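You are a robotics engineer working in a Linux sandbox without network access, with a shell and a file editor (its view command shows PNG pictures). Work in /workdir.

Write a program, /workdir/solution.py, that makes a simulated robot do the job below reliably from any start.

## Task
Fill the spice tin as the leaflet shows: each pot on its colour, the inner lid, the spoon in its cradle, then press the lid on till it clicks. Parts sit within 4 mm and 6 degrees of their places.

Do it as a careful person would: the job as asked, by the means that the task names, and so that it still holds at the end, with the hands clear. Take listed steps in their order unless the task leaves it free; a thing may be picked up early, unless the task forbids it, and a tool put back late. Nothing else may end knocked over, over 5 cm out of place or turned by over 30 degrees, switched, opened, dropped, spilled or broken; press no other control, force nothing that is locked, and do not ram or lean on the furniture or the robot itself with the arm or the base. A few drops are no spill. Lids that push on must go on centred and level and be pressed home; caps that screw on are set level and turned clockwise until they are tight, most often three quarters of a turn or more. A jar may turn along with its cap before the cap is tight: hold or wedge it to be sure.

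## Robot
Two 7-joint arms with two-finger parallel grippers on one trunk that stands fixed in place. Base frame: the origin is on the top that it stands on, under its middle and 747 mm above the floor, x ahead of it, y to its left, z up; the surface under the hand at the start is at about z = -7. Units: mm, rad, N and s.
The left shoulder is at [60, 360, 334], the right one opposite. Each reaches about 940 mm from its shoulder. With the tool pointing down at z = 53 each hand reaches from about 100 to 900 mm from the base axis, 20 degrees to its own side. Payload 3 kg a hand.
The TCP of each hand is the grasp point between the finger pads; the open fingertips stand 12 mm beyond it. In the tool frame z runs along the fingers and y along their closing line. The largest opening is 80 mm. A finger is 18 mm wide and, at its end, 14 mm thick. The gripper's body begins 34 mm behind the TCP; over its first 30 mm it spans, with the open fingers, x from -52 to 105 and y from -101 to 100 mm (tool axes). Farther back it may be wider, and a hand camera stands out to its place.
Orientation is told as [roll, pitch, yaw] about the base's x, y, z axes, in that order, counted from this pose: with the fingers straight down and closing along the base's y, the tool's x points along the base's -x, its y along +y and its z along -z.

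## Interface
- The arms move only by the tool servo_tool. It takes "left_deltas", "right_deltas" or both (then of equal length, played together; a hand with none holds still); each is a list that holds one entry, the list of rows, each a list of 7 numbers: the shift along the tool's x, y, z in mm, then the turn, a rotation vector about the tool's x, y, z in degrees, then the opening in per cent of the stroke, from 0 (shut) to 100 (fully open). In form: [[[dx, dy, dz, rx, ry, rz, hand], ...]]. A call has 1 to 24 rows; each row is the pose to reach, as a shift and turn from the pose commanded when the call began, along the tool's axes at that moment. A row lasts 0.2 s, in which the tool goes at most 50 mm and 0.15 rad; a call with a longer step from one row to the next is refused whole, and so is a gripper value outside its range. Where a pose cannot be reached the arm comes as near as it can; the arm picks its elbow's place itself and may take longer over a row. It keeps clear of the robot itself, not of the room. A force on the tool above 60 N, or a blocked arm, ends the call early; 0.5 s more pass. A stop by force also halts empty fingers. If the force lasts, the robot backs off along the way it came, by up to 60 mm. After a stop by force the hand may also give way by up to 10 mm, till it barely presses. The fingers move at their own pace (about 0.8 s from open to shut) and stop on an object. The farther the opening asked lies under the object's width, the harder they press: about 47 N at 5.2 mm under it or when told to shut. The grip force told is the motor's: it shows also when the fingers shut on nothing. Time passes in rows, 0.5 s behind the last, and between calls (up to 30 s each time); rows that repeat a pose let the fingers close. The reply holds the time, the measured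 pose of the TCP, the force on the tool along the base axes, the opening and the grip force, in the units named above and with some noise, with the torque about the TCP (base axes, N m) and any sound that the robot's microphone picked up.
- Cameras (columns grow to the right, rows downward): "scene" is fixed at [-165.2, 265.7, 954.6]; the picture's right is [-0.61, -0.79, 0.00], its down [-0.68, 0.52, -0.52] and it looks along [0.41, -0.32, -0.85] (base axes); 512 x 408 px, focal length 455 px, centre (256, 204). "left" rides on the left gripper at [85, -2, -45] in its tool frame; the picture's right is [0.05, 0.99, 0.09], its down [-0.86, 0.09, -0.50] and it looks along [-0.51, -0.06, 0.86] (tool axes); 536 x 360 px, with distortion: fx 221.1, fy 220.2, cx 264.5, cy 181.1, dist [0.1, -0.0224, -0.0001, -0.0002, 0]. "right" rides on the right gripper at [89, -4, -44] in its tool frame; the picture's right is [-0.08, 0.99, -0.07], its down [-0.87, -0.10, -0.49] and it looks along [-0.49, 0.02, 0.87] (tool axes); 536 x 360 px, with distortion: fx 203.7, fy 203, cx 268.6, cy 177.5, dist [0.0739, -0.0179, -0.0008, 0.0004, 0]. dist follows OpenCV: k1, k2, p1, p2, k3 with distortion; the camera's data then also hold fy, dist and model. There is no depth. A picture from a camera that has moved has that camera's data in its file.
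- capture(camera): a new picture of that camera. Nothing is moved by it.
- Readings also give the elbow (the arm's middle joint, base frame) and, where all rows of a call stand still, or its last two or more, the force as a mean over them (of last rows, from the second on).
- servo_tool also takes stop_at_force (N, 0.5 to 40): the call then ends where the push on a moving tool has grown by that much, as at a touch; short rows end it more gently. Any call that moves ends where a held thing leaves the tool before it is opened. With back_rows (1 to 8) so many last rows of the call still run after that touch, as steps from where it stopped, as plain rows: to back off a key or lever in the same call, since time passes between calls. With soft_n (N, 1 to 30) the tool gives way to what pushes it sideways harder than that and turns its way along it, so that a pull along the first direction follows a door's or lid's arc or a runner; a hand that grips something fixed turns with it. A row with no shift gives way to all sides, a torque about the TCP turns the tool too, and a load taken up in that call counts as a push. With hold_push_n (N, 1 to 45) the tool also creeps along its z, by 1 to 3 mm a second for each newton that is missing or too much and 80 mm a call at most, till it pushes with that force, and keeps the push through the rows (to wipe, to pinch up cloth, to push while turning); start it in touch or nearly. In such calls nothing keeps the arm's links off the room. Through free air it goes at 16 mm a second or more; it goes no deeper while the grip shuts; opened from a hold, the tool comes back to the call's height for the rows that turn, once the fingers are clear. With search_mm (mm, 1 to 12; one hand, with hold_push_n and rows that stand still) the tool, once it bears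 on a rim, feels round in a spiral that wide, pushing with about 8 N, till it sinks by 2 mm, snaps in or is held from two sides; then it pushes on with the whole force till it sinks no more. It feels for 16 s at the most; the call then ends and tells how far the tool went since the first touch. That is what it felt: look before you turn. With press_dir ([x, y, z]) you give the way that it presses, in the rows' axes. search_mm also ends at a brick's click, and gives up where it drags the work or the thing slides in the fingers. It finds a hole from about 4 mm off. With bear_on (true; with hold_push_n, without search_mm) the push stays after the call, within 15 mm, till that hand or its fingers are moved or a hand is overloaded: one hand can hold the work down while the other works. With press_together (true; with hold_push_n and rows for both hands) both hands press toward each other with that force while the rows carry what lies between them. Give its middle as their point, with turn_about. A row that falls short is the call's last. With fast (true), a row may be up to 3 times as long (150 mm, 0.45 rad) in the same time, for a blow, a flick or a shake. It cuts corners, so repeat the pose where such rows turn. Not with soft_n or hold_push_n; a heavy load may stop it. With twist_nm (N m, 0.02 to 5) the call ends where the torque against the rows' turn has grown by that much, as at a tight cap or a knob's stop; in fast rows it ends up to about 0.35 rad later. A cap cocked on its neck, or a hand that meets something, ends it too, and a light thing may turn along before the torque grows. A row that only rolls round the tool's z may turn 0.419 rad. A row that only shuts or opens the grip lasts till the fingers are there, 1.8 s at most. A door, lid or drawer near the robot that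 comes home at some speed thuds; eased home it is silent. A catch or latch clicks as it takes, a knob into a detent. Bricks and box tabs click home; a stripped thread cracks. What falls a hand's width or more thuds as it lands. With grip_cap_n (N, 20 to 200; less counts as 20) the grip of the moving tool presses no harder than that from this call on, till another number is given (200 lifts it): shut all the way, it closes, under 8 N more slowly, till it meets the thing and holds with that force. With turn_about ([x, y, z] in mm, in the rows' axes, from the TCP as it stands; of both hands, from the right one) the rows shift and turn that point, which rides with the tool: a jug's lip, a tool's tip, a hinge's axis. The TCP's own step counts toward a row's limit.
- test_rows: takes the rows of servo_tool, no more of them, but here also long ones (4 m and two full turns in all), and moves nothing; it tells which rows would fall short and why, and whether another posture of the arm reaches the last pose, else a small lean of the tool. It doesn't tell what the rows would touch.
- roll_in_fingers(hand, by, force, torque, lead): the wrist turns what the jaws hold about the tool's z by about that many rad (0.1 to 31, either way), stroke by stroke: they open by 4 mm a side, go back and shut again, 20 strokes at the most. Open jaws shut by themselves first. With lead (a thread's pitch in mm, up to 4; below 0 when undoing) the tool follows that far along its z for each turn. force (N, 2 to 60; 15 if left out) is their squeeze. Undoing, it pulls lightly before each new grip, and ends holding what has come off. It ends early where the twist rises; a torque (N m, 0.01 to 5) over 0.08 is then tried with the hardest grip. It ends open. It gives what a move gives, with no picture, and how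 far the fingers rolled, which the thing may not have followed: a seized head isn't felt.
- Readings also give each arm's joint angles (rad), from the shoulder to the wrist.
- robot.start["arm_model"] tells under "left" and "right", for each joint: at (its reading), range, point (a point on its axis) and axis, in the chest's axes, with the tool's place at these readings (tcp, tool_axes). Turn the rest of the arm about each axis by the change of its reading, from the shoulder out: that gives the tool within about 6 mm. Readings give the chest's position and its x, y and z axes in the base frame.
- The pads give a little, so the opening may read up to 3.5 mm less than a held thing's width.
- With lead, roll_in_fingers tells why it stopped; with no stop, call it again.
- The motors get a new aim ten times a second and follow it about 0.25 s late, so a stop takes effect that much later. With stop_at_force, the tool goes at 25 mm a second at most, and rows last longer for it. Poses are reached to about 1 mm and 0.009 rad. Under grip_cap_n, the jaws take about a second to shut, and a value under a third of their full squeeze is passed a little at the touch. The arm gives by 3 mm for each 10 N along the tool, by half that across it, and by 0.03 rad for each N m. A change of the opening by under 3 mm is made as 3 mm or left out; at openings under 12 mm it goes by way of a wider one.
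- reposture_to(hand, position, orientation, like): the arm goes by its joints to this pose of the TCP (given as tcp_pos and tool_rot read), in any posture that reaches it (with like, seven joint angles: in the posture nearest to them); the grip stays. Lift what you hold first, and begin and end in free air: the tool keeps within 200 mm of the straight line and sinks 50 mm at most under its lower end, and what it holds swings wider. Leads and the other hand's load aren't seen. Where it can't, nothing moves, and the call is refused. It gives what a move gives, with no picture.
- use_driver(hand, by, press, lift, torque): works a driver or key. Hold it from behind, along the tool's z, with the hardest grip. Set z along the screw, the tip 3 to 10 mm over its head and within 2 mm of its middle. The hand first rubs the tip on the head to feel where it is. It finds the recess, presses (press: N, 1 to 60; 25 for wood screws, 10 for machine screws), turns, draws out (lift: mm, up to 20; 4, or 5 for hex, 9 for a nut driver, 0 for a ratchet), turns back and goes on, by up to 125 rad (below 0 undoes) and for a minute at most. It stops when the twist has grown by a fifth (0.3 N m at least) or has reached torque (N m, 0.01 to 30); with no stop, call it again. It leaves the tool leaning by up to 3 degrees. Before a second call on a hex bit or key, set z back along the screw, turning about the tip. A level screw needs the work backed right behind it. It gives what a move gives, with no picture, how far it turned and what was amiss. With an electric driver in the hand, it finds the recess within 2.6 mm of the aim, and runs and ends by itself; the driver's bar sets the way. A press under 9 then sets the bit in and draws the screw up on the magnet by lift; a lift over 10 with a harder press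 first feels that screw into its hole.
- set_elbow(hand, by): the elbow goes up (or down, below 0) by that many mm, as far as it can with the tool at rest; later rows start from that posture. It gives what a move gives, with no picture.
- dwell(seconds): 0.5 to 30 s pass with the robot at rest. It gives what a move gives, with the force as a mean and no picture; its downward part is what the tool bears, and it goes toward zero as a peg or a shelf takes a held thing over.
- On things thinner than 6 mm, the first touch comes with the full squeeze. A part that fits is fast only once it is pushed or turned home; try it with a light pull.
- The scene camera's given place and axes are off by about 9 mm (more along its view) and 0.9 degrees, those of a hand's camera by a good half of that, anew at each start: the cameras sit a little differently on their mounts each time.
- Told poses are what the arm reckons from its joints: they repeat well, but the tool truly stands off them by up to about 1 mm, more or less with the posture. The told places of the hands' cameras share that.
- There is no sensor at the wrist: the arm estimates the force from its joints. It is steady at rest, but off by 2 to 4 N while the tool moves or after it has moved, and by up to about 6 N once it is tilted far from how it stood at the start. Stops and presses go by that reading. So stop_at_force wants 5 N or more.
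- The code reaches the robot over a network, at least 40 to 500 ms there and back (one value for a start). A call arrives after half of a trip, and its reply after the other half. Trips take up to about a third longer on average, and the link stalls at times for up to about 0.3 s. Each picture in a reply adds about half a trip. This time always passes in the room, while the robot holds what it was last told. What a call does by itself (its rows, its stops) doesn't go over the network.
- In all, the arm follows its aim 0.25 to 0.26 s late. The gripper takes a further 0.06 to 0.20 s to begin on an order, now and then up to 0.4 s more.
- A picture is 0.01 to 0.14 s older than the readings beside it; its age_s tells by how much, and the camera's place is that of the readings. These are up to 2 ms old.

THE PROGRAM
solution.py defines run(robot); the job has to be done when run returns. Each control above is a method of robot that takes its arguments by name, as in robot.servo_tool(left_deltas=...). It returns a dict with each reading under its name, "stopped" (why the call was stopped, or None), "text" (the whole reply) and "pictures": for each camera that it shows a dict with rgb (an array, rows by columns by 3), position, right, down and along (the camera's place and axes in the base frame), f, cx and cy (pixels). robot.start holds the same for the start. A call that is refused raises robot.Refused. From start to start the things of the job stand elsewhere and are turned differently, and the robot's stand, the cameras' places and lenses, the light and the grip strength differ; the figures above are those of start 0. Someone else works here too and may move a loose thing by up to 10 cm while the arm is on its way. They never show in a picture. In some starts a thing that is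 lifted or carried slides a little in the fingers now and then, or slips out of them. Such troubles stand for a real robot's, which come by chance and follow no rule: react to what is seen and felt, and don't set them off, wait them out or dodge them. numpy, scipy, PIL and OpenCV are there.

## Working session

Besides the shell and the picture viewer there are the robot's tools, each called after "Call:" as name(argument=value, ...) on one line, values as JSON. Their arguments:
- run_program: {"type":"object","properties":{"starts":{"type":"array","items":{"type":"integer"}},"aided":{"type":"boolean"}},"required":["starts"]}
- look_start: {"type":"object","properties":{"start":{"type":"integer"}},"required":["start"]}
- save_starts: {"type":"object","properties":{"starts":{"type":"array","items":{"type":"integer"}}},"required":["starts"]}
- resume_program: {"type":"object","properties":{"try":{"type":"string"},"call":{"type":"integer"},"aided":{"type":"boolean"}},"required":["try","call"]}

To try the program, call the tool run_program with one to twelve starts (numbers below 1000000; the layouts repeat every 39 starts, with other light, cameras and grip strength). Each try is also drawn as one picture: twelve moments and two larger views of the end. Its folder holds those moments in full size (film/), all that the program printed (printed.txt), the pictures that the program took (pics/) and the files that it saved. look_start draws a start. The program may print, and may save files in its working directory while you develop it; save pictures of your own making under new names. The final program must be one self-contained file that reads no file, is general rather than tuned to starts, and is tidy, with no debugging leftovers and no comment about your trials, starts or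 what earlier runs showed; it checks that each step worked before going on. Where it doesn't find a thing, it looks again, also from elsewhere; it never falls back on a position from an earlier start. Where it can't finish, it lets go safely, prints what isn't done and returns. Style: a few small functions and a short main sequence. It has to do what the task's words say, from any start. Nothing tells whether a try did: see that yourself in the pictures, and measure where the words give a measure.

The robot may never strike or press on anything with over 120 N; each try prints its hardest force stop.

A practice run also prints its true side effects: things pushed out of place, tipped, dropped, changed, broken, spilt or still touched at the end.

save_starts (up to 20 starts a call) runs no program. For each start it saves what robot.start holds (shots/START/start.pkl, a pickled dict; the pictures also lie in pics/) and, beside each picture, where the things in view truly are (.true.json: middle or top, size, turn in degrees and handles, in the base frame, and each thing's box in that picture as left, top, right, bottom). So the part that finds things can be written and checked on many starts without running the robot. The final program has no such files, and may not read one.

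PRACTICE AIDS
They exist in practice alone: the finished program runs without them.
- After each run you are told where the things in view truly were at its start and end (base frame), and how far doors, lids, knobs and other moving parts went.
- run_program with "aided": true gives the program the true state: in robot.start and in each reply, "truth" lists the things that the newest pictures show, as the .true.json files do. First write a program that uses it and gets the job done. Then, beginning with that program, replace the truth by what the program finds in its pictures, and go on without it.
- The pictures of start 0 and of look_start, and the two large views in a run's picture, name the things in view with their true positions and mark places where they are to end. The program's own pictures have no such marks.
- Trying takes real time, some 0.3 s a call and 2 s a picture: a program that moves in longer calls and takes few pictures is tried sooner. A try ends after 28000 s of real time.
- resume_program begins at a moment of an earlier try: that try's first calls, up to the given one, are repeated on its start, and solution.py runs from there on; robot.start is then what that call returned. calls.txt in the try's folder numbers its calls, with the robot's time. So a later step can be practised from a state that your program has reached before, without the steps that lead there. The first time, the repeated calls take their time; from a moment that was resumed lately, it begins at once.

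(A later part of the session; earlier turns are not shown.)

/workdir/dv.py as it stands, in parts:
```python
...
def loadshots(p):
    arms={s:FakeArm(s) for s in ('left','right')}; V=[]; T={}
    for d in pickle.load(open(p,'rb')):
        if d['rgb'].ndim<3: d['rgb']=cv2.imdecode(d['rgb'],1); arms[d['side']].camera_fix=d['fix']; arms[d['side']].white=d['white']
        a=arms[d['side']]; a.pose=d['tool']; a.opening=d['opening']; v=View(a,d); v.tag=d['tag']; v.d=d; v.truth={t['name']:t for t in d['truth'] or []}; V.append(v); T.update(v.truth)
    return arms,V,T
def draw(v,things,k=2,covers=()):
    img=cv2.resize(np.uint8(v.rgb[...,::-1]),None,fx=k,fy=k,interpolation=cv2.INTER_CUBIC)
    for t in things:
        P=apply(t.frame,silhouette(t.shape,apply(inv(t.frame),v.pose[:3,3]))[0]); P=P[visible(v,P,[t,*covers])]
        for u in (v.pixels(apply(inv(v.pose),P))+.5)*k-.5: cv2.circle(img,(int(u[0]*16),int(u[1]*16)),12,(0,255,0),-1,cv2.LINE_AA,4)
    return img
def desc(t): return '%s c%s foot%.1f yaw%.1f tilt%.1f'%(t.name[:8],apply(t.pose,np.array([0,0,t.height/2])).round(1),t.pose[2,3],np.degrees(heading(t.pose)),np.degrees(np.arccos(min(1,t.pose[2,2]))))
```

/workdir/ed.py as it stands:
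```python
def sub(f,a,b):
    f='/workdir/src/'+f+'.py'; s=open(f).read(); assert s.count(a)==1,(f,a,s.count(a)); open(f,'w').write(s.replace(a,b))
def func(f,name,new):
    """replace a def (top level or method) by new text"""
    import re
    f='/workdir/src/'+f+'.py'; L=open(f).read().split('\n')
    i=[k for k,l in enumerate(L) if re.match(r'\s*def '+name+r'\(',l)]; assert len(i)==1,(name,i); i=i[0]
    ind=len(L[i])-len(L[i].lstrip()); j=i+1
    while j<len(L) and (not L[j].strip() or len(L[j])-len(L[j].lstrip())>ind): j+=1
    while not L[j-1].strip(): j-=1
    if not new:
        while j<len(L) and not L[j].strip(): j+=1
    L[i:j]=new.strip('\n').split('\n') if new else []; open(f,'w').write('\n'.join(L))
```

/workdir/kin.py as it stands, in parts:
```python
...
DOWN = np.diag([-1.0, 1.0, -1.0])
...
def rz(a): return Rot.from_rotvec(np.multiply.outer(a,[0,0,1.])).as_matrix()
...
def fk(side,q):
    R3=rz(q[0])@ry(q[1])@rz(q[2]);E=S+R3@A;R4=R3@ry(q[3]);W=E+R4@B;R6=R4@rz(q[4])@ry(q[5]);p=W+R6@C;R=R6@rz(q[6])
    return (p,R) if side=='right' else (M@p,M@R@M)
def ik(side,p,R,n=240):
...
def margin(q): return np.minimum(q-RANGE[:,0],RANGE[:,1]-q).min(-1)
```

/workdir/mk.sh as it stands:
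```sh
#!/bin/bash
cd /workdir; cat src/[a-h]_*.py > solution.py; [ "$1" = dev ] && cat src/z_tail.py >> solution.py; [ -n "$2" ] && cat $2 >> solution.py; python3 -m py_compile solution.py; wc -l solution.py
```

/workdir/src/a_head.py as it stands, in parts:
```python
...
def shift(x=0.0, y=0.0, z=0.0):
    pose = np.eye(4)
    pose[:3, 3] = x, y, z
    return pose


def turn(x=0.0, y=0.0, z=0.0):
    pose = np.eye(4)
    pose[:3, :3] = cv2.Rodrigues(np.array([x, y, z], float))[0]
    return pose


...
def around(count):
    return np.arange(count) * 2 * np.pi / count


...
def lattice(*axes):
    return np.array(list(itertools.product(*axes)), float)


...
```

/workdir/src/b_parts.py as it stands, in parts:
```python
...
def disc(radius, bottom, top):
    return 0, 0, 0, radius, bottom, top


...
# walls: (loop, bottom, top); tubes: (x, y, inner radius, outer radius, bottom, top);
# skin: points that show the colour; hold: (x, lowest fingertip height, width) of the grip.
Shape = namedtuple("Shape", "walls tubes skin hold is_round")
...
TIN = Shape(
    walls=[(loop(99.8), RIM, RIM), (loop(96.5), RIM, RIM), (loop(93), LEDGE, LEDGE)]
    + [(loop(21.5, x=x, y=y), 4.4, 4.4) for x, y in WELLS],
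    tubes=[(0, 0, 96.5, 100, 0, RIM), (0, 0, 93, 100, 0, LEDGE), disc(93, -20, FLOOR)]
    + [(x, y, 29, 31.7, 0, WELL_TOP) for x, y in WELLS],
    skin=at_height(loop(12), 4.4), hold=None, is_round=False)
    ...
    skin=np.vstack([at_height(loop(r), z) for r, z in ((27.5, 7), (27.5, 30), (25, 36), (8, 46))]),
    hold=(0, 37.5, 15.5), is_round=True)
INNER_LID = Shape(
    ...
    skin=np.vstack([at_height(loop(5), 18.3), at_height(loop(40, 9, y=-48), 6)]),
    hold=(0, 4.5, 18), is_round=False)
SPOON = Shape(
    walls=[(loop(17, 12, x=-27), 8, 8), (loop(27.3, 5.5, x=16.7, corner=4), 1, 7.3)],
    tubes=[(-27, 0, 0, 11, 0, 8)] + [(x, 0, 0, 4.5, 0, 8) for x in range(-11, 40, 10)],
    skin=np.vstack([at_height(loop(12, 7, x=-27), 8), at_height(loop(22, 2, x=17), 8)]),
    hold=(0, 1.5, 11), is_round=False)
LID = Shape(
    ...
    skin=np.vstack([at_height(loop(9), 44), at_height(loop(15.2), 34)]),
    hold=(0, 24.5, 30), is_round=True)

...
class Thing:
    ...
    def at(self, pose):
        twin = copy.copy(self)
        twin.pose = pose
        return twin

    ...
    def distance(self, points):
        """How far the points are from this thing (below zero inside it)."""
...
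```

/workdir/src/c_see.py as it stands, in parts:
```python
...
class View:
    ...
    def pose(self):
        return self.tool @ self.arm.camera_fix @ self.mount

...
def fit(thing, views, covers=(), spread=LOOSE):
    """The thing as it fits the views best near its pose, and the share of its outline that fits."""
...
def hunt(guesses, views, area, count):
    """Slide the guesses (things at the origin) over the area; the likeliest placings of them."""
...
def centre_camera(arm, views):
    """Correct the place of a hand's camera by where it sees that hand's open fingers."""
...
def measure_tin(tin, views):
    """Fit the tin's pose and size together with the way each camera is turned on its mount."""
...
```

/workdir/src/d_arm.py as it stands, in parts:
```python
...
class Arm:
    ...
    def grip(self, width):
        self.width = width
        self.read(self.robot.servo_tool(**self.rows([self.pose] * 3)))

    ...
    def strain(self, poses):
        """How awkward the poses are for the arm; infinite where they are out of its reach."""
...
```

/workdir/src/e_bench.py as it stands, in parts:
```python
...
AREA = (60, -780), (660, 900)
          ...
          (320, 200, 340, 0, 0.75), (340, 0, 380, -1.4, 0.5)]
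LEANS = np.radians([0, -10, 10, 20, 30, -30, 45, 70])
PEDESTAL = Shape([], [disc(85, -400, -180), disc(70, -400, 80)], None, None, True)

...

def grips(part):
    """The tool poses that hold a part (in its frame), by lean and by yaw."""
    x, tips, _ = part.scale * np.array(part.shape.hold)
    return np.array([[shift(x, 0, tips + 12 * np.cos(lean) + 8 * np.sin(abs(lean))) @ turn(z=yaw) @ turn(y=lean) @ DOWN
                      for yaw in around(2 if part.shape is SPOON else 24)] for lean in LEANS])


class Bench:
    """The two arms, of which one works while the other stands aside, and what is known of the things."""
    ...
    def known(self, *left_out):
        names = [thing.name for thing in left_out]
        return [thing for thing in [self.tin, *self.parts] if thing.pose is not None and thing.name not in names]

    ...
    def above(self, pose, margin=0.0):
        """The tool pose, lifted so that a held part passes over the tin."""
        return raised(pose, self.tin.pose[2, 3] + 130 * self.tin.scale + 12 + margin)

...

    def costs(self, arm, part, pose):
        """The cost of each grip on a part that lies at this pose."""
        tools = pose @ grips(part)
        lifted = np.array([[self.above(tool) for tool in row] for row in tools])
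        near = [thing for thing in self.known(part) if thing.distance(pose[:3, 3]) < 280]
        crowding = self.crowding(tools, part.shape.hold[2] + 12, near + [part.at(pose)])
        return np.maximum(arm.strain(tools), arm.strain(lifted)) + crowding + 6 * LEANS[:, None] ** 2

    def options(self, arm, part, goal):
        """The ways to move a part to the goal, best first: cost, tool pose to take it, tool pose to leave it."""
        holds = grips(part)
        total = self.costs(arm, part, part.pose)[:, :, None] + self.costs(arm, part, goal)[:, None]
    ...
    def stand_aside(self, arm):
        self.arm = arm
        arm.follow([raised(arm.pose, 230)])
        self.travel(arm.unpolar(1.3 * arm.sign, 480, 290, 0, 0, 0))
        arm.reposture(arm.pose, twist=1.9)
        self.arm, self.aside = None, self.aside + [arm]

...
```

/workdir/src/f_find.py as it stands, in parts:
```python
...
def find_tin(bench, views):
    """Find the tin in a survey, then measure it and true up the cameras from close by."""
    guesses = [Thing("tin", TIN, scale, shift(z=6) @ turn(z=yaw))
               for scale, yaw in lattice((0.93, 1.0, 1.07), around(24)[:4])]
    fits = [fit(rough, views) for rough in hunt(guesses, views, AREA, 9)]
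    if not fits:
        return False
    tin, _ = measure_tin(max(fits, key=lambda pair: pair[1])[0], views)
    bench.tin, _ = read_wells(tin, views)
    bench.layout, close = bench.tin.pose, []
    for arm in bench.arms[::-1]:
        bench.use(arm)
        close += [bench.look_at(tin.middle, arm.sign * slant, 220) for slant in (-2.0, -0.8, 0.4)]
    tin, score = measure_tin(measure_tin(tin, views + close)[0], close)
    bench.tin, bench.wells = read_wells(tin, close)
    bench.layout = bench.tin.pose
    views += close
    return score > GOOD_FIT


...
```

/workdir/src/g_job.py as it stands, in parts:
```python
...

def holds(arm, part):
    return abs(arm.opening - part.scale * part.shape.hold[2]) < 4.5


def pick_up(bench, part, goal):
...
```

Call:
run_program(starts=[21], aided=true)

```text
start 21: the program ran to its end; ended at 66 s after 270 calls; force stops 0; side effects: none; picture: runs/008_start21/film.png
truly, at the start (base frame, mm): yellow spice pot middle [448.0, 299.0, 23.0], turned 166.0 degrees; red spice pot middle [170.0, 116.0, 35.0], turned -35.0 degrees; green spice pot middle [205.0, 227.0, 35.0], turned -98.0 degrees; black spice pot middle [366.0, 296.0, 23.0], turned 155.0 degrees; blue spice pot middle [453.0, 108.0, 35.0], turned 157.0 degrees; orange spice pot middle [412.0, 193.0, 35.0], turned -85.0 degrees; purple spice pot middle [330.0, 69.0, 35.0], turned -138.0 degrees; flat inner lid middle [402.0, -291.0, 17.0], turned -157.0 degrees; brass spice spoon middle [217.0, -290.0, 19.0], turned -91.0 degrees; spice tin lid middle [240.0, -582.0, 27.0], turned -139.0 degrees; leaflet middle [613.0, -109.0, 129.0], turned -88.0 degrees; white prep board middle [327.0, -168.0, 5.0], turned -91.0 degrees; steel spice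 tin middle [299.0, -92.0, 46.0], turned -91.0 degrees
truly, at the end (base frame, mm): yellow spice pot middle [448.0, 299.0, 23.0], turned 166.0 degrees; red spice pot middle [170.0, 116.0, 35.0], turned -35.0 degrees; green spice pot middle [205.0, 227.0, 35.0], turned -98.0 degrees; black spice pot middle [366.0, 296.0, 23.0], turned 155.0 degrees; blue spice pot middle [453.0, 108.0, 35.0], turned 157.0 degrees; orange spice pot middle [412.0, 193.0, 35.0], turned -85.0 degrees; purple spice pot middle [330.0, 69.0, 35.0], turned -138.0 degrees; flat inner lid middle [402.0, -291.0, 17.0], turned -157.0 degrees; brass spice spoon middle [217.0, -290.0, 19.0], turned -91.0 degrees; spice tin lid middle [240.0, -582.0, 27.0], turned -139.0 degrees; steel spice tin middle [299.0, -92.0, 46.0], turned -91.0 degrees; white prep board middle [327.0, -168.0, 5.0], turned -91.0 degrees; leaflet middle [613.0, -109.0, 129.0], turned -88.0 degrees; wooden tasting tray middle [548.0, 805.0, 6.0], turned -91.0 degrees
```

```bash
cd /workdir && cut -c1-200 runs/008_start21/log.txt
```

```text
   1.3      servo r [ 662.6 -152.3  283.4] rot [0. 0. 0.] F [ 0.  -0.1  0. ] w 80.0 q [ 0.3  0.3  0.1  1.8 -0.   1.1  0.4] 
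   6.5      servo r [ 187.8 -822.6  289.8] rot [ -0.  -0. -74.] F [0.5 0.3 0.2] w 80.0 q [-0.6 -0.2 -0.7  2.4 -0.2  0.9  0.1] 
   9.5      repos r [ 188.  -822.5  289.5] rot [ -0.   0. -74.] F [ 0.9 -0.8  1.2] w 80.0 q [ 0.5  0.5 -1.9  2.3  0.5  1.  -0.4] 
  13.0      servo l [ 330.  -150.3  170. ] rot [  0.   0. -85.] F [ 0.2  0.5 -0.4] w 80.0 q [ 0.6  0.3  0.5  2.1 -0.2  0.7 -0.2] 
  13.0 RES left 190 -245 0 0 -20:OK(0) -10:OK(0) 0:-(0) 10:-(0) 20:-(0) 30:-(0) 45:-(inf)
  13.0 RES left 190 -245 0 -27 -20:OK(0) -10:OK(0) 0:OK(0) 10:OK(0) 20:-(0) 30:-(0) 45:-(2)
  16.1      servo l [ 329.9 -149.9  169.7] rot [ -0.  -0. -91.] F [-0.2  0.4 -0.2] w 80.0 q [ 0.6  0.3  0.5  2.1 -0.2  0.7 -0.3] 
  16.1 RES left 217 -290 0 0 -20:-(0) -10:-(0) 0:-(0) 10:-(0) 20:-(0) 30:-(4) 45:-(inf)
  16.1 RES left 217 -290 0 -27 -20:OK(0) -10:OK(0) 0:-(0) 10:-(0) 20:-(0) 30:-(1) 45:-(inf)
  19.6      servo l [ 330.2 -150.   170.8] rot [  0.  -0. -91.] F [-0.5  0.6 -0.3] w 80.0 q [ 0.6  0.3  0.5  2.1 -0.2  0.7 -0.3] 
  19.6 RES left 215 -270 0 0 -20:OK(0) -10:-(0) 0:-(0) 10:-(0) 20:-(0) 30:-(1) 45:-(inf)
  19.6 RES left 215 -270 0 -27 -20:OK(0) -10:OK(0) 0:OK(0) 10:OK(0) 20:-(0) 30:-(0) 45:-(inf)
  22.9      servo l [ 330.4 -149.9  169.4] rot [ -0.  -0. -90.] F [-0.2  0.7 -0.1] w 80.0 q [ 0.6  0.3  0.5  2.1 -0.2  0.7 -0.3] 
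  22.9 RES left 230 -295 0 0 -20:-(0) -10:-(0) 0:-(0) 10:-(0) 20:-(0) 30:-(5) 45:-(inf)
  22.9 RES left 230 -295 0 -27 -20:OK(0) -10:OK(0) 0:-(0) 10:-(0) 20:-(0) 30:-(1) 45:-(inf)
  26.3      servo l [ 330.3 -150.1  170.6] rot [  0.   0. -89.] F [0.5 0.8 0.3] w 80.0 q [ 0.6  0.3  0.5  2.1 -0.2  0.7 -0.3] 
  26.3 RES left 245 -270 0 0 -20:OK(0) -10:OK(0) 0:OK(0) 10:OK(0) 20:-(0) 30:-(2) 45:-(inf)
  26.3 RES left 245 -270 0 -27 -20:OK(0) -10:OK(0) 0:OK(0) 10:OK(0) 20:OK(0) 30:-(0) 45:-(inf)
  28.5      servo l [ 329.7 -150.1  230. ] rot [  0.   0. -89.] F [1.5 0.4 0.4] w 80.0 q [ 0.6  0.2  0.5  2.1 -0.2  0.9 -0.4] 
  34.7      servo l [248.4 654.  280.7] rot [-0.  0. 52.] F [-0.1  0.1  0.4] w 80.0 q [-0.8 -0.6 -0.3  2.8 -0.2  1.   0. ] 
  36.0      servo l [187.3 822.8 290.5] rot [-0. -0. 74.] F [ 0.9  0.3 -0.6] w 80.0 q [-0.9 -0.2 -0.4  2.4 -0.1  0.9  0.1] 
  40.0      repos l [186.9 823.3 290.4] rot [-0. -0. 75.] F [ 1.7 -0.5 -0.7] w 80.0 q [ 0.5  0.5 -1.9  2.3  0.5  1.  -0.4] 
  44.4      repos r [ 188.  -822.9  289.2] rot [ -0.   0. -74.] F [1.  1.3 0.9] w 80.0 q [-1.3 -0.1 -0.   2.4 -0.   0.9  0. ] 
  49.8      servo r [ 340.7 -176.5  173.8] rot [ 0.  0. 88.] F [0.5 0.7 1.3] w 80.0 q [ 0.2 -0.4  0.5  2.9  0.3  0.6 -1.2] 
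  50.6      servo r [ 330.7 -150.4  170. ] rot [-0.  0. 95.] F [0.7 0.3 1.1] w 80.0 q [ 0.2 -0.3  0.5  2.9  0.3  0.6 -1.2] 
  50.6 RES right 190 -245 3 0 -20:-(inf) -10:-(inf) 0:-(inf) 10:post(inf) 20:post(inf) 30:low(7) 45:OK(0)
  50.6 RES right 190 -245 3 -27 -20:-(inf) -10:post(inf) 0:post(inf) 10:post(inf) 20:post(inf) 30:OK(4) 45:OK(0)
  54.0      servo r [ 330.2 -149.7  169.6] rot [-0.  0. 89.] F [1.7 0.5 0.6] w 80.0 q [ 0.2 -0.3  0.5  2.9  0.3  0.6 -1.1] 
  54.0 RES right 217 -290 3 0 -20:-(inf) -10:-(inf) 0:-(inf) 10:-(inf) 20:-(inf) 30:-(inf) 45:OK(2)
  54.0 RES right 217 -290 3 -27 -20:-(inf) -10:-(inf) 0:-(inf) 10:post(inf) 20:post(inf) 30:OK(6) 45:OK(0)
  57.4      servo r [ 330.2 -149.9  170.9] rot [-0.  0. 90.] F [1.6 0.3 1.1] w 80.0 q [ 0.2 -0.4  0.5  2.9  0.3  0.6 -1.1] 
  57.4 RES right 215 -270 3 0 -20:-(inf) -10:-(inf) 0:-(inf) 10:-(inf) 20:post(inf) 30:low(8) 45:OK(1)
  57.4 RES right 215 -270 3 -27 -20:-(inf) -10:-(inf) 0:post(inf) 10:post(inf) 20:post(inf) 30:OK(4) 45:OK(0)
  60.9      servo r [ 330.  -149.7  169.5] rot [ 0.  0. 90.] F [1.7 0.5 1.3] w 80.0 q [ 0.2 -0.3  0.5  2.9  0.3  0.6 -1.1] 
  60.9 RES right 230 -295 3 0 -20:-(inf) -10:-(inf) 0:-(inf) 10:-(inf) 20:-(inf) 30:-(inf) 45:OK(1)
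  60.9 RES right 230 -295 3 -27 -20:-(inf) -10:-(inf) 0:-(inf) 10:post(inf) 20:post(inf) 30:OK(6) 45:OK(0)
  64.2      servo r [ 330.2 -151.1  170.2] rot [ 0. -0. 90.] F [1.8 0.6 1.4] w 80.0 q [ 0.2 -0.4  0.5  2.9  0.3  0.6 -1.1] 
  64.2 RES right 245 -270 3 0 -20:-(inf) -10:post(inf) 0:post(inf) 10:post(inf) 20:post(inf) 30:OK(4) 45:OK(0)
  64.2 RES right 245 -270 3 -27 -20:post(inf) -10:post(inf) 0:post(inf) 10:post(inf) 20:OK(6) 30:OK(2) 45:OK(0)
  64.2 END cpu 0.765168961
```

```bash
cd /workdir && python3 - <<'E'
from ed import *
sub('b_parts','hold: (x, lowest fingertip height, width) of the grip.','hold: places along x to grip it, lowest fingertip height, width.')
sub('b_parts','hold=(0, 37.5, 15.5)','hold=([0], 37.5, 15.5)')
sub('b_parts','hold=(0, 4.5, 18)','hold=([0], 4.5, 18)')
sub('b_parts','hold=(0, 1.5, 11)','hold=([0, 17, 33, -27], 1.0, 24)')
sub('b_parts','hold=(0, 24.5, 30)','hold=([0], 24.5, 30)')
sub('e_bench','[0, -10, 10, 20, 30, -30, 45, 70]','[-30, -20, -10, 0, 10, 20, 30, 38, 45, 70]')
sub('e_bench','disc(85, -400, -180), disc(70, -400, 80)','disc(88, -400, 80)')
func('e_bench','grips','''
def grips(part):
    """The tool poses that hold a part (in its frame): a row for each place and lean, a column for each yaw."""
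    places, tips, _ = part.shape.hold
    return np.array([[shift(part.scale * x, 0, part.scale * tips + 12 * np.cos(lean) + 8 * np.sin(abs(lean)))
                      @ turn(z=yaw) @ turn(y=lean) @ DOWN for yaw in around(2 if part.shape is SPOON else 24)]
                     for x, lean in lattice(places, LEANS)])
''')
func('e_bench','costs','''
    def costs(self, arm, part, pose):
        """The cost of each grip on a part that lies at this pose."""
        holds = grips(part)
        tools = pose @ holds
        lifted = np.array([[self.above(tool) for tool in row] for row in tools])
        near = [thing for thing in self.known(part) if thing.distance(pose[:3, 3]) < 280]
        crowding = self.crowding(tools, part.shape.hold[2] + 12, near + [part.at(pose)])
        askew = 12 * (1 + holds[..., 2, 2]) + np.abs(holds[..., 0, 3]) / 20
        return np.maximum(arm.strain(tools), arm.strain(lifted)) + crowding + askew
''')
func('g_job','holds','''
def holds(arm, part):
    return 5 < arm.opening < part.scale * part.shape.hold[2] + 4
''')
E
python3 - <<'E'
from kin import *
from scipy.optimize import least_squares
for q1,q2,q3,q4 in [(.6,-.3,-1.8,2.25),(.6,-.4,-1.75,2.2),(.6,-.25,-1.9,2.2)]:
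    f=lambda x:fk('right',[q1,q2,q3,q4,x[0],x[1],0])[1][:2,2]
    x=least_squares(f,[0,.8]).x; p,R=fk('right',[q1,q2,q3,q4,*x,0]); d=p-S
    print(x,p,np.arctan2(d[1],d[0]),np.hypot(*d[:2]))
for r,z in [(480,290),(500,270),(520,270),(540,270),(520,290)]:
    p=S+[r*np.cos(-1.3),r*np.sin(-1.3),z-334]; Q=ik('right',p,rz(-1.3)@DOWN,2400); Q=Q[margin(Q)>0]
    for like in ([.6,0,-1.9,2.3,0,.85,0],[.6,-.3,-1.9,2.3,-.3,.85,0]): print(r,z,Q[np.argmin(((Q-like)**2).sum(1))].round(2))
E
```

```text
[-0.38949089  0.86010327] [ 237.95215056 -855.89145544  230.68552522] -1.2262564956675646 526.8541576857731
[-0.4985552   0.92958699] [ 253.17908974 -860.07158212  240.69898539] -1.2021532946787061 536.0874443187624
[-0.30785994  0.88295335] [ 188.85034093 -883.65590499  243.53092345] -1.3295300990311336 539.2753630460119
480 290 [ 0.8   0.29 -2.13  2.35  0.3   0.97 -0.22]
480 290 [ 0.87  0.26 -2.2   2.35  0.25  0.96 -0.19]
500 270 [ 0.68  0.16 -2.    2.31  0.18  0.9  -0.14]
500 270 [ 0.75  0.14 -2.06  2.31  0.16  0.9  -0.12]
520 270 [ 0.61  0.03 -1.91  2.25  0.03  0.9  -0.02]
520 270 [ 0.61  0.03 -1.91  2.25  0.03  0.9  -0.02]
540 270 [ 0.68 -0.12 -1.96  2.18 -0.14  0.92  0.1 ]
540 270 [ 0.58 -0.16 -1.85  2.18 -0.2   0.93  0.14]
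520 290 [ 0.63  0.1  -1.95  2.22  0.11  0.96 -0.08]
520 290 [ 0.68  0.09 -1.99  2.22  0.1   0.96 -0.07]
```

```bash
cd /workdir && python3 - <<'E'
from ed import *
sub('e_bench','1.3 * arm.sign, 480, 290','1.25 * arm.sign, 530, 270')
sub('e_bench','twist=1.9','twist=1.85')
E
./mk.sh dev
```

```text
1080 solution.py
```

Call:
run_program(starts=[21], aided=true)

```text
start 21: the program ran to its end; ended at 573 s after 379 calls; force stops 0; side effects: none; picture: runs/009_start21/film.png
truly, at the start (base frame, mm): yellow spice pot middle [448.0, 299.0, 23.0], turned 166.0 degrees; red spice pot middle [170.0, 116.0, 35.0], turned -35.0 degrees; green spice pot middle [205.0, 227.0, 35.0], turned -98.0 degrees; black spice pot middle [366.0, 296.0, 23.0], turned 155.0 degrees; blue spice pot middle [453.0, 108.0, 35.0], turned 157.0 degrees; orange spice pot middle [412.0, 193.0, 35.0], turned -85.0 degrees; purple spice pot middle [330.0, 69.0, 35.0], turned -138.0 degrees; flat inner lid middle [402.0, -291.0, 17.0], turned -157.0 degrees; brass spice spoon middle [217.0, -290.0, 19.0], turned -91.0 degrees; spice tin lid middle [240.0, -582.0, 27.0], turned -139.0 degrees; leaflet middle [613.0, -109.0, 129.0], turned -88.0 degrees; white prep board middle [327.0, -168.0, 5.0], turned -91.0 degrees; steel spice tin middle [299.0, -92.0, 46.0], turned -91.0 degrees
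truly, at the end (base frame, mm): yellow spice pot middle [447.0, 297.0, 23.0], turned 166.0 degrees; red spice pot middle [355.0, -60.0, 39.0], turned -65.0 degrees; green spice pot middle [205.0, 227.0, 35.0], turned -98.0 degrees; black spice pot middle [366.0, 296.0, 23.0], turned 155.0 degrees; blue spice pot middle [453.0, 108.0, 35.0], turned 157.0 degrees; orange spice pot middle [412.0, 193.0, 35.0], turned -85.0 degrees; purple spice pot middle [299.0, -92.0, 39.0], turned -139.0 degrees; flat inner lid middle [402.0, -291.0, 17.0], turned -157.0 degrees; brass spice spoon middle [217.0, -290.0, 19.0], turned -91.0 degrees; spice tin lid middle [240.0, -582.0, 28.0], turned -139.0 degrees; wooden tasting tray middle [548.0, 805.0, 6.0], turned -91.0 degrees; white spoon middle [538.0, 795.0, 6.0], turned -76.0 degrees; steel spice tin middle [299.0, -92.0, 46.0], turned -91.0 degrees; leaflet middle [613.0, -109.0, 129.0], turned -88.0 degrees
Stopped: the yellow pot is not in place (the tin has moved). Not put in: yellow pot, orange pot, green pot, blue pot, black pot, inner lid, spoon, lid.
```

```bash
cd /workdir; grep -v -E '^ *[0-9.]+      (servo|repos)' runs/009_start21/log.txt | cut -c1-170 | head -70; tail -1 runs/009_start21/log.txt
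```

```text
  56.9   measure s0.996 sc0.33 tin c[292.9 -95.4  43. ] yaw29.7 tilt2.8 ERR [-6.1 -3.4 -3. ] dyaw 120.7 ttilt 0 (0.1s)
  87.0      test right hand would fall short: row 5, 6 (row 5: joint 7 at its end (1 is at the shoulder); short by 37.0 mm and 1.78 rad; another posture of the arm reache
  87.0      test right hand would fall short: row 5, 6 (row 5: the arm would meet the robot's body; short by 46.0 mm and 1.798 rad; another posture of the arm reaches the
  98.6   measure s0.995 sc0.27 tin c[294.  -95.   42.2] yaw29.2 tilt2.8 ERR [-5.  -3.  -3.8] dyaw 120.2 ttilt 0 (0.2s)
  98.6   measure s0.984 sc0.27 tin c[294.7 -94.6  44.2] yaw27.9 tilt2.8 ERR [-4.3 -2.6 -1.8] dyaw 118.9 ttilt 0 (0.1s)
 147.3   measure s1.017 sc0.72 tin c[298.1 -93.1  47.8] yaw29.3 tilt1.7 ERR [-0.9 -1.1  1.8] dyaw 120.3 ttilt 0 (0.1s)
 177.7      test right hand would fall short: row 5, 6 (row 5: joint 7 at its end (1 is at the shoulder); short by 37.0 mm and 1.78 rad; another posture of the arm reache
 177.7      test right hand would fall short: row 5, 6 (row 5: the arm would meet the robot's body; short by 46.0 mm and 1.798 rad; another posture of the arm reaches the
 189.9   measure s1.020 sc0.71 tin c[298.6 -93.1  46.6] yaw29.4 tilt1.7 ERR [-0.4 -1.1  0.6] dyaw 120.4 ttilt 0 (0.2s)
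 189.9   measure s1.016 sc0.73 tin c[298.6 -93.   47.5] yaw28.8 tilt1.7 ERR [-0.4 -1.   1.5] dyaw 119.8 ttilt 0 (0.1s)
 189.9 FOUND
         found tin c[298.6 -93.   47.5] yaw-91.2 tilt1.7 ERR [-0.4 -1.   1.5] dyaw -0.2 ttilt 0
         found purple pot c[332.1  68.9  33.9] yaw-0.0 tilt1.5 ERR [ 2.1 -0.1 -1.1] ttilt 0
         found red pot c[171.3 117.2  36.3] yaw-0.0 tilt2.2 ERR [1.3 1.2 1.3] ttilt 0
         found yellow pot c[450.  295.7  24.1] yaw-0.0 tilt3.0 ERR [ 2.  -3.3  1.1] ttilt 0
         found orange pot c[413.1 190.6  34.7] yaw-0.0 tilt1.3 ERR [ 1.1 -2.4 -0.3] ttilt 0
         found green pot c[206.7 227.8  35.5] yaw-0.0 tilt0.4 ERR [1.7 0.8 0.5] ttilt 0
         found blue pot c[452.6 104.9  34.9] yaw0.0 tilt1.7 ERR [-0.4 -3.1 -0.1] ttilt 0
         found black pot c[367.9 293.8  22.8] yaw0.0 tilt2.3 ERR [ 1.9 -2.2 -0.2] ttilt 0
         found inner lid c[ 400.3 -292.5   17.4] yaw-157.2 tilt0.5 ERR [-1.7 -1.5  0.4] dyaw -0.2 ttilt 0
         found spoon c[ 214.2 -290.8   18. ] yaw-92.0 tilt7.5 ERR [-2.8 -0.8 -1. ] dyaw -1.0 ttilt 0
         found lid c[ 240.  -582.5   27. ] yaw-0.0 tilt4.4 ERR [ 0.  -0.5  0. ] ttilt 5 (36.5s)
 189.9 PUT purple pot
 189.9   seated? False [165.4   0.9] (0.0s)
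 220.1   track #32 ok sc0.82 mm0.17 purple pot c[330.7  68.4  36.5] yaw-0.0 tilt0.4 ERR [ 0.7 -0.6  1.5] ttilt 0 (0.0s)
 225.2   track #33 ok sc0.74 mm0.35 purple pot c[330.6  68.3  35.5] yaw-0.0 tilt0.3 ERR [ 0.6 -0.7  0.5] ttilt 0 (0.0s)
 233.3   track #34 ok sc0.56 mm0.00 tin c[298.2 -93.5  47.4] yaw-91.5 tilt1.7 ERR [-0.8 -1.5  1.4] dyaw -0.5 ttilt 0 (0.1s)
 233.3   track held #34 ok sc0.67 mm-1.00 purple pot c[299.5 -93.6 130.6] yaw-1.0 tilt0.8 ERR [ 0.5 -0.6  0.6] ttilt 1 (0.0s)
 240.9   lower ok dz -0.5 (0.0s)
 243.8   track #35 ok sc0.51 mm0.00 tin c[298.5 -93.1  47.5] yaw-91.4 tilt1.7 ERR [-0.5 -1.1  1.5] dyaw -0.4 ttilt 0 (0.1s)
 243.8   track #35 ok sc0.77 mm0.25 purple pot c[299.  -93.1  40.9] yaw-0.9 tilt0.5 ERR [ 0.  -1.1  1.9] ttilt 0 (0.0s)
 243.8   seated? True [0.5 2.1] (0.0s)
 243.8 PUT red pot
 243.8   seated? False [256.9   3.3] (0.0s)
 246.5   track #36 ok sc0.76 mm0.18 red pot c[169.1 115.9  36.6] yaw-0.0 tilt0.4 ERR [-0.9 -0.1  1.6] ttilt 0 (0.0s)
 251.6   track #37 ok sc0.78 mm0.24 red pot c[169.2 115.2  35.8] yaw-0.0 tilt0.1 ERR [-0.8 -0.8  0.8] ttilt 0 (0.0s)
 260.7   track #38 ok sc0.52 mm0.00 tin c[298.  -91.6  47.5] yaw-91.1 tilt1.7 ERR [-1.   0.4  1.5] dyaw -0.1 ttilt 0 (0.1s)
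 260.7   track held #38 ok sc0.70 mm-1.00 red pot c[355.7 -61.7 129.5] yaw-31.1 tilt2.2 ERR [-0.3 -0.7  0.5] ttilt 1 (0.0s)
 268.1   lower ok dz -2.9 (0.0s)
 271.0   track #39 LOST sc0.48 mm-1.00 tin c[298.  -91.6  47.5] yaw-91.1 tilt1.7 ERR [-1.   0.4  1.5] dyaw -0.1 ttilt 0 (0.1s)
 273.0   track #40 ok sc0.81 mm0.00 tin c[298.7 -92.6  47.5] yaw-91.1 tilt1.7 ERR [-0.3 -0.6  1.5] dyaw -0.1 ttilt 0 (0.1s)
 273.0   track #40 ok sc0.76 mm0.22 red pot c[353.9 -61.6  43.3] yaw-31.1 tilt2.1 ERR [-1.1 -1.6  4.3] ttilt 0 (0.0s)
 273.0   seated? True [1.5 2.2] (0.0s)
 273.0 PUT yellow pot
 273.0   seated? False [432.5   2.2] (0.0s)
 276.5   track #41 ok sc0.87 mm0.14 yellow pot c[447.2 298.1  25. ] yaw0.0 tilt0.7 ERR [-0.8 -0.9  2. ] ttilt 0 (0.0s)
 282.0   track #42 ok sc0.76 mm0.20 yellow pot c[448.2 298.4  23.5] yaw0.0 tilt0.8 ERR [ 0.2 -0.6  0.5] ttilt 0 (0.0s)
 292.7   track #43 LOST sc0.38 mm-1.00 tin c[298.7 -92.6  47.5] yaw-91.1 tilt1.7 ERR [-0.3 -0.6  1.5] dyaw -0.1 ttilt 0 (0.1s)
 292.7 TROUBLE the tin has moved
 307.8   track #44 ok sc0.86 mm0.16 yellow pot c[447.5 298.1  24.8] yaw-0.1 tilt0.9 ERR [-0.5 -0.9  1.8] ttilt 0 (0.0s)
 307.8   track #44 LOST sc0.00 mm-1.00 tin c[298.7 -92.6  47.5] yaw-91.1 tilt1.7 ERR [-0.3 -0.6  1.5] dyaw -0.1 ttilt 0 (0.0s)
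 311.0   track #45 ok sc0.78 mm0.00 tin c[298.7 -92.6  47.5] yaw-91.1 tilt1.7 ERR [-0.3 -0.6  1.5] dyaw -0.1 ttilt 0 (0.1s)
 311.0   seated? False [434.3   0.9] (0.0s)
 314.4   track #46 ok sc0.86 mm0.15 yellow pot c[447.3 298.1  24.9] yaw-0.1 tilt0.8 ERR [-0.7 -0.9  1.9] ttilt 0 (0.0s)
 320.1   track #47 ok sc0.72 mm0.17 yellow pot c[448.1 298.   23.4] yaw-0.1 tilt0.9 ERR [ 0.1 -1.   0.4] ttilt 0 (0.0s)
 330.8   track #48 LOST sc0.42 mm-1.00 tin c[298.7 -92.6  47.5] yaw-91.1 tilt1.7 ERR [-0.3 -0.6  1.5] dyaw -0.1 ttilt 0 (0.1s)
 330.8 TROUBLE the tin has moved
 345.7   track #49 ok sc0.81 mm0.18 yellow pot c[446.7 297.6  25.2] yaw0.1 tilt0.8 ERR [-0.3 -0.4  2.2] ttilt 0 (0.0s)
 345.7   track #49 LOST sc0.00 mm-1.00 tin c[298.7 -92.6  47.5] yaw-91.1 tilt1.7 ERR [-0.3 -0.6  1.5] dyaw -0.1 ttilt 0 (0.0s)
 348.9   track #50 ok sc0.78 mm0.00 tin c[298.7 -92.6  47.5] yaw-91.1 tilt1.7 ERR [-0.3 -0.6  1.5] dyaw -0.1 ttilt 0 (0.1s)
 348.9   seated? False [433.7   1.1] (0.0s)
 352.3   track #51 ok sc0.83 mm0.17 yellow pot c[446.5 297.7  25.3] yaw0.1 tilt0.5 ERR [-0.5 -0.3  2.3] ttilt 0 (0.0s)
 357.9   track #52 ok sc0.75 mm0.22 yellow pot c[446.8 297.1  24. ] yaw0.1 tilt0.5 ERR [-0.2 -0.9  1. ] ttilt 0 (0.0s)
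 368.6   track #53 LOST sc0.45 mm-1.00 tin c[298.7 -92.6  47.5] yaw-91.1 tilt1.7 ERR [-0.3 -0.6  1.5] dyaw -0.1 ttilt 0 (0.1s)
 368.6 TROUBLE the tin has moved
 383.4   track #54 ok sc0.85 mm0.18 yellow pot c[446.6 298.5  25. ] yaw-0.1 tilt0.8 ERR [-0.4 -0.5  2. ] ttilt 0 (0.0s)
 383.4   track #54 LOST sc0.00 mm-1.00 tin c[298.7 -92.6  47.5] yaw-91.1 tilt1.7 ERR [-0.3 -0.6  1.5] dyaw -0.1 ttilt 0 (0.0s)
 386.7   track #55 ok sc0.80 mm0.00 tin c[298.8 -92.9  47.5] yaw-91.2 tilt1.7 ERR [-0.2 -0.9  1.5] dyaw -0.2 ttilt 0 (0.1s)
 386.7   seated? False [434.9   0.9] (0.0s)
 390.2   track #56 ok sc0.85 mm0.15 yellow pot c[446.3 298.5  24.9] yaw-0.1 tilt0.9 ERR [-0.7 -0.5  1.9] ttilt 0 (0.0s)
 572.8 END cpu 42.201794669
```

```bash
cd /workdir && python3 - <<'E'
from ed import *
sub('f_find','fits = [fit(rough, views) for rough','fits = [fit(rough, views, spread=(8, 8, 8, 0, 0, 0.1)) for rough')
E
cat > tmp/t5.py <<'E'
import sys; sys.path.insert(0,'/workdir')
from dv import *
arms,V,T=loadshots(sys.argv[1]+'/shots.pkl')
views=V[:10]
for a in arms.values(): a.camera_fix=np.eye(4); centre_camera(a,[v for v in views if v.arm is a]); print(a.camera_fix[:3,3])
guesses = [Thing("tin", TIN, scale, shift(z=6) @ turn(z=yaw)) for scale, yaw in lattice((0.93, 1.0, 1.07), around(24)[:4])]
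t0=time.time(); fits=[]
for rough in hunt(guesses, views, AREA, 9):
    f=fit(rough,views,spread=(8,8,8,0,0,.1)); fits.append(f); print(rough.scale,desc(rough),'->',desc(f[0]),round(f[1],2))
print(time.time()-t0)
tin=max(fits,key=lambda p:p[1])[0]
for vv in (views,views,V[:16],V[10:16]):
    tin,sc=measure_tin(tin,vv); print(desc(tin),tin.scale,sc)
cv2.imwrite('tmp/a.png',np.vstack([np.hstack([draw(V[i],[tin],1) for i in r]) for r in ((0,1,2),(3,4,5),(6,7,8),(9,39,43))]))
E
python3 tmp/t5.py runs/009_start21; sed -n 1,42p runs/009_start21/log.txt | cut -c1-150
```

```text
[-1.48  5.28  1.14]
[ 0.63 -0.45 -6.44]
1.07 tin c[303.  -96.   45.6] foot6.0 yaw30.0 tilt0.0 -> tin c[303.  -96.   46.2] foot6.6 yaw30.1 tilt0.0 0.28
1.0 tin c[303. -96.  43.] foot6.0 yaw30.0 tilt0.0 -> tin c[301.  -95.9  42.6] foot5.6 yaw30.7 tilt0.0 0.31
1.0 tin c[291. -96.  43.] foot6.0 yaw30.0 tilt0.0 -> tin c[293.2 -95.7  44. ] foot7.0 yaw30.3 tilt0.0 0.28
1.0 tin c[ 291. -153.   43.] foot6.0 yaw30.0 tilt0.0 -> tin c[ 291.7 -153.8   43.1] foot6.1 yaw30.3 tilt0.0 0.14
1.0 tin c[ 303. -153.   43.] foot6.0 yaw30.0 tilt0.0 -> tin c[ 302.8 -152.9   43.6] foot6.6 yaw31.1 tilt0.0 0.14
1.07 tin c[ 291.  -153.    45.6] foot6.0 yaw30.0 tilt0.0 -> tin c[ 291.5 -152.9   44.6] foot5.0 yaw30.5 tilt0.0 0.14
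1.0 tin c[240. -66.  43.] foot6.0 yaw30.0 tilt0.0 -> tin c[242.7 -62.9  44.8] foot7.8 yaw29.8 tilt0.0 0.17
1.07 tin c[ 357.  -126.    45.6] foot6.0 yaw30.0 tilt0.0 -> tin c[ 355.2 -126.5   48.1] foot8.5 yaw29.7 tilt0.0 0.16
1.0 tin c[ 240. -123.   43.] foot6.0 yaw30.0 tilt0.0 -> tin c[ 242.5 -124.2   48.5] foot11.5 yaw29.6 tilt0.0 0.23
3.232524871826172
tin c[299.7 -94.9  42.3] foot4.1 yaw29.7 tilt0.0 1.032030078027308 0.6084887039365416
tin c[299.4 -92.5  45.7] foot7.9 yaw29.4 tilt0.0 1.0225553446253122 0.8628948378256486
tin c[299.  -92.6  46.5] foot8.8 yaw29.4 tilt0.0 1.0195476126713907 0.8815811745074037
tin c[299.  -92.7  46.4] foot8.7 yaw29.4 tilt0.0 1.019719211299104 0.9085300833421542
   1.3      servo l [557.4 327.6 284.1] rot [ 0.  0. -0.] F [ 0.   0.  -0.1] w 80.0 q [ 0.  -0.1  0.   2.3  0.   0.9  0.1] 
   6.1      servo l [227.8 862.8 269.1] rot [-0. -0. 72.] F [-0.1  0.  -0.6] w 80.0 q [-0.6  0.  -0.6  2.2  0.   0.9 -0. ] 
   9.6      repos l [227.8 863.2 268.8] rot [-0. -0. 72.] F [-0.1 -0.8 -0.4] w 80.0 q [ 0.6 -0.1 -1.8  2.2 -0.1  0.9  0.1] 
  14.0      servo r [ 336.2 -635.9  303.2] rot [  0.  17. -69.] F [-0.6 -0.4 -0.2] w 80.0 q [-0.4 -0.3 -0.5  2.4 -0.   1.3  0.4] 
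  17.9      servo r [ 385.  -561.3  320.1] rot [-0. 29. -0.] F [ 0.4 -0.8  1. ] w 80.0 q [-0.1 -0.2 -0.3  2.3 -0.3  1.5 -0.3] 
  21.1      servo r [ 367.8 -340.5  323. ] rot [  0.  23. -52.] F [-0.2  0.1 -0.6] w 80.0 q [-0.  -0.6 -0.1  2.6  0.3  1.4  0.7] 
  24.2      servo r [ 430.8 -199.5  240.2] rot [-0. 43.  0.] F [ 0.6 -1.7  1. ] w 80.0 q [0.2 0.1 0.1 2.1 0.2 1.6 0.2] 
  27.3      servo r [348.   45.3 300.1] rot [ 0. 29. 80.] F [ 1.9 -0.4  1.1] w 80.0 q [ 0.6  0.2  0.5  1.9 -0.2  1.6 -0.3] 
  28.2      servo r [348.4  44.9 299.9] rot [ 0. 29. 80.] F [ 1.9 -0.6  1.3] w 80.0 q [ 0.6  0.2  0.5  1.9 -0.2  1.6 -0.3] 
  34.4      servo r [ 252.  -691.5  272.5] rot [ -1.   3. -55.] F [0.1 0.8 0.9] w 80.0 q [-0.6 -0.5 -0.5  2.6 -0.3  1.   0.1] 
  35.8      servo r [ 227.9 -863.9  269.3] rot [ -0.   0. -72.] F [ 0.1 -0.3  1.6] w 80.0 q [-0.6  0.  -0.7  2.2  0.   0.9 -0. ] 
  38.4      repos r [ 228.1 -863.5  269.6] rot [ -0.   0. -72.] F [ 0.   0.  -0.7] w 80.0 q [ 0.6 -0.1 -1.8  2.2 -0.1  0.9  0.1] 
  42.1      repos l [227.5 863.8 269.5] rot [-0. -1. 72.] F [-0.1  0.1 -1. ] w 80.0 q [-1.1  0.  -0.2  2.2  0.   0.9 -0. ] 
  44.3      servo l [335.4 635.9 302.8] rot [ 0. 17. 69.] F [ 0.3  1.4 -0.8] w 80.0 q [-0.9 -0.3  0.   2.4  0.1  1.3  0.3] 
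  47.5      servo l [386.  560.9 320.9] rot [-0. 29.  0.] F [-0.4 -0.3 -1.5] w 80.0 q [-0.6 -0.2  0.2  2.3 -0.2  1.5 -0.4] 
  50.6      servo l [368.8 340.1 322.9] rot [-0. 23. 52.] F [ 0.7  0.3 -0.3] w 80.0 q [-0.5 -0.6  0.4  2.6  0.5  1.5  0.5] 
  53.8      servo l [429.4 199.9 240.2] rot [ 0. 43.  0.] F [-1.  -0.3 -1.8] w 80.0 q [-0.3  0.2  0.6  2.1  0.1  1.6  0.3] 
  56.9      servo l [347.7 -45.5 302. ] rot [  0.  28. -80.] F [ 2.2 -0.3 -0.7] w 80.0 q [ 0.1  0.3  1.   1.9 -0.4  1.6 -0.2] 
  56.9   measure s0.996 sc0.33 tin c[292.9 -95.4  43. ] yaw29.7 tilt2.8 ERR [-6.1 -3.4 -3. ] dyaw 120.7 ttilt 0 (0.1s)
  65.8      servo l [264.1 -93.7 188.8] rot [ -0.  20. 177.] F [0.3 1.2 0.7] w 80.0 q [-0.   0.1  1.2  2.4 -0.8  0.7 -1.4] 
  69.0      servo l [296.  -88.  190.5] rot [   0.    6. -107.] F [ 0.6  0.1 -0.6] w 80.0 q [ 0.1  0.2  1.1  2.3 -0.4  0.8 -0.5] 
  72.1      servo l [ 311.2 -116.7  188.5] rot [ -0.  20. -48.] F [ 0.4  0.6 -0.6] w 80.0 q [ 0.3  0.5  0.8  1.9 -0.3  1.2  0.4] 
  73.0      servo l [ 311.3 -116.2  230.3] rot [ -0.  20. -48.] F [0.6 0.3 0.1] w 80.0 q [ 0.3  0.4  0.8  1.9 -0.2  1.3  0.4] 
  79.2      servo l [234.4 819.4 269.4] rot [-0.  1. 68.] F [-0.4 -0.7 -1.2] w 80.0 q [-1.  -0.1 -0.2  2.3 -0.   0.9 -0. ] 
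  80.0      servo l [226.8 863.  270.4] rot [-0.  0. 72.] F [ 0.5 -0.9 -0.9] w 80.0 q [-1.   0.  -0.2  2.2  0.   0.9 -0. ] 
  83.3      repos l [227.5 863.  270.6] rot [-0.  0. 72.] F [-0.2 -0.3 -0.1] w 80.0 q [ 0.5 -0.1 -1.8  2.2 -0.1  0.9  0.1] 
  87.0      repos r [ 228.7 -863.3  269.7] rot [ -0.   0. -72.] F [ 1.4 -1.   0.8] w 80.0 q [-0.7  0.  -0.5  2.2  0.   0.9 -0. ] 
  87.0      test right hand would fall short: row 5, 6 (row 5: joint 7 at its end (1 is at the shoulder); short by 37.0 mm and 1.78 rad; another postu
  87.0      test right hand would fall short: row 5, 6 (row 5: the arm would meet the robot's body; short by 46.0 mm and 1.798 rad; another posture of
  87.9      servo r [ 228.8 -863.3  269.8] rot [ -0.   0. -72.] F [ 1.3 -0.9  0.8] w 80.0 q [-0.7  0.  -0.5  2.2  0.   0.9 -0. ] 
  91.4      repos r [267.2 -82.  230.2] rot [  0.  20. 154.] F [1.5 0.4 0.6] w 80.0 q [ 0.9 -0.5  0.1  2.8 -0.4  0.8 -1.3] 
  92.3      servo r [267.7 -82.7 187.7] rot [ -0.  20. 153.] F [0.8 0.5 1.4] w 80.0 q [ 0.9 -0.4  0.1  2.9 -0.5  0.6 -1.2] 
  95.4      servo r [291.5 -66.8 188.8] rot [-0. 20. 94.] F [-0.5 -1.2  1.9] w 80.0 q [ 0.8 -0.1  0.2  2.6 -0.2  1.  -0.5] 
  98.6      servo r [316.1 -79.8 188.6] rot [ 0. 20. 34.] F [-0.9 -1.2  0.7] w 80.0 q [ 0.7 -0.1  0.1  2.5  0.1  1.   0.1] 
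  98.6   measure s0.995 sc0.27 tin c[294.  -95.   42.2] yaw29.2 tilt2.8 ERR [-5.  -3.  -3.8] dyaw 120.2 ttilt 0 (0.2s)
  98.6   measure s0.984 sc0.27 tin c[294.7 -94.6  44.2] yaw27.9 tilt2.8 ERR [-4.3 -2.6 -1.8] dyaw 118.9 ttilt 0 (0.1s)
 103.2      servo r [ 335.2 -636.9  304.6] rot [ -0.  17. -69.] F [-0.3 -0.6  0.3] w 80.0 q [-0.2 -0.3 -0.6  2.4 -0.1  1.3  0.5] 
 106.4      servo r [ 386.4 -559.1  320.1] rot [ 0. 29.  0.] F [ 0.8 -0.1  0. ] w 80.0 q [ 0.1 -0.2 -0.5  2.3 -0.3  1.5 -0.3] 
 109.5      servo r [ 368.2 -341.   322.4] rot [  0.  23. -52.] F [ 0.1 -2.  -0.2] w 80.0 q [ 0.1 -0.6 -0.2  2.6  0.2  1.4  0.8] 
 113.4      servo r [ 428.8 -201.2  240.2] rot [ 0. 43. -0.] F [ 1.8 -1.6 -0.1] w 80.0 q [ 0.4  0.1 -0.1  2.1  0.2  1.6  0.2] 
 116.6      servo r [346.8  45.6 300.8] rot [ 0. 29. 81.] F [ 1.7 -0.6  0.8] w 80.0 q [ 0.7  0.2  0.3  1.9 -0.2  1.6 -0.3] 
 117.5      servo r [347.   45.1 300.8] rot [ 0. 29. 80.] F [ 1.7 -0.7  1. ] w 80.0 q [ 0.7  0.2  0.3  1.9 -0.2  1.6 -0.3] 
```

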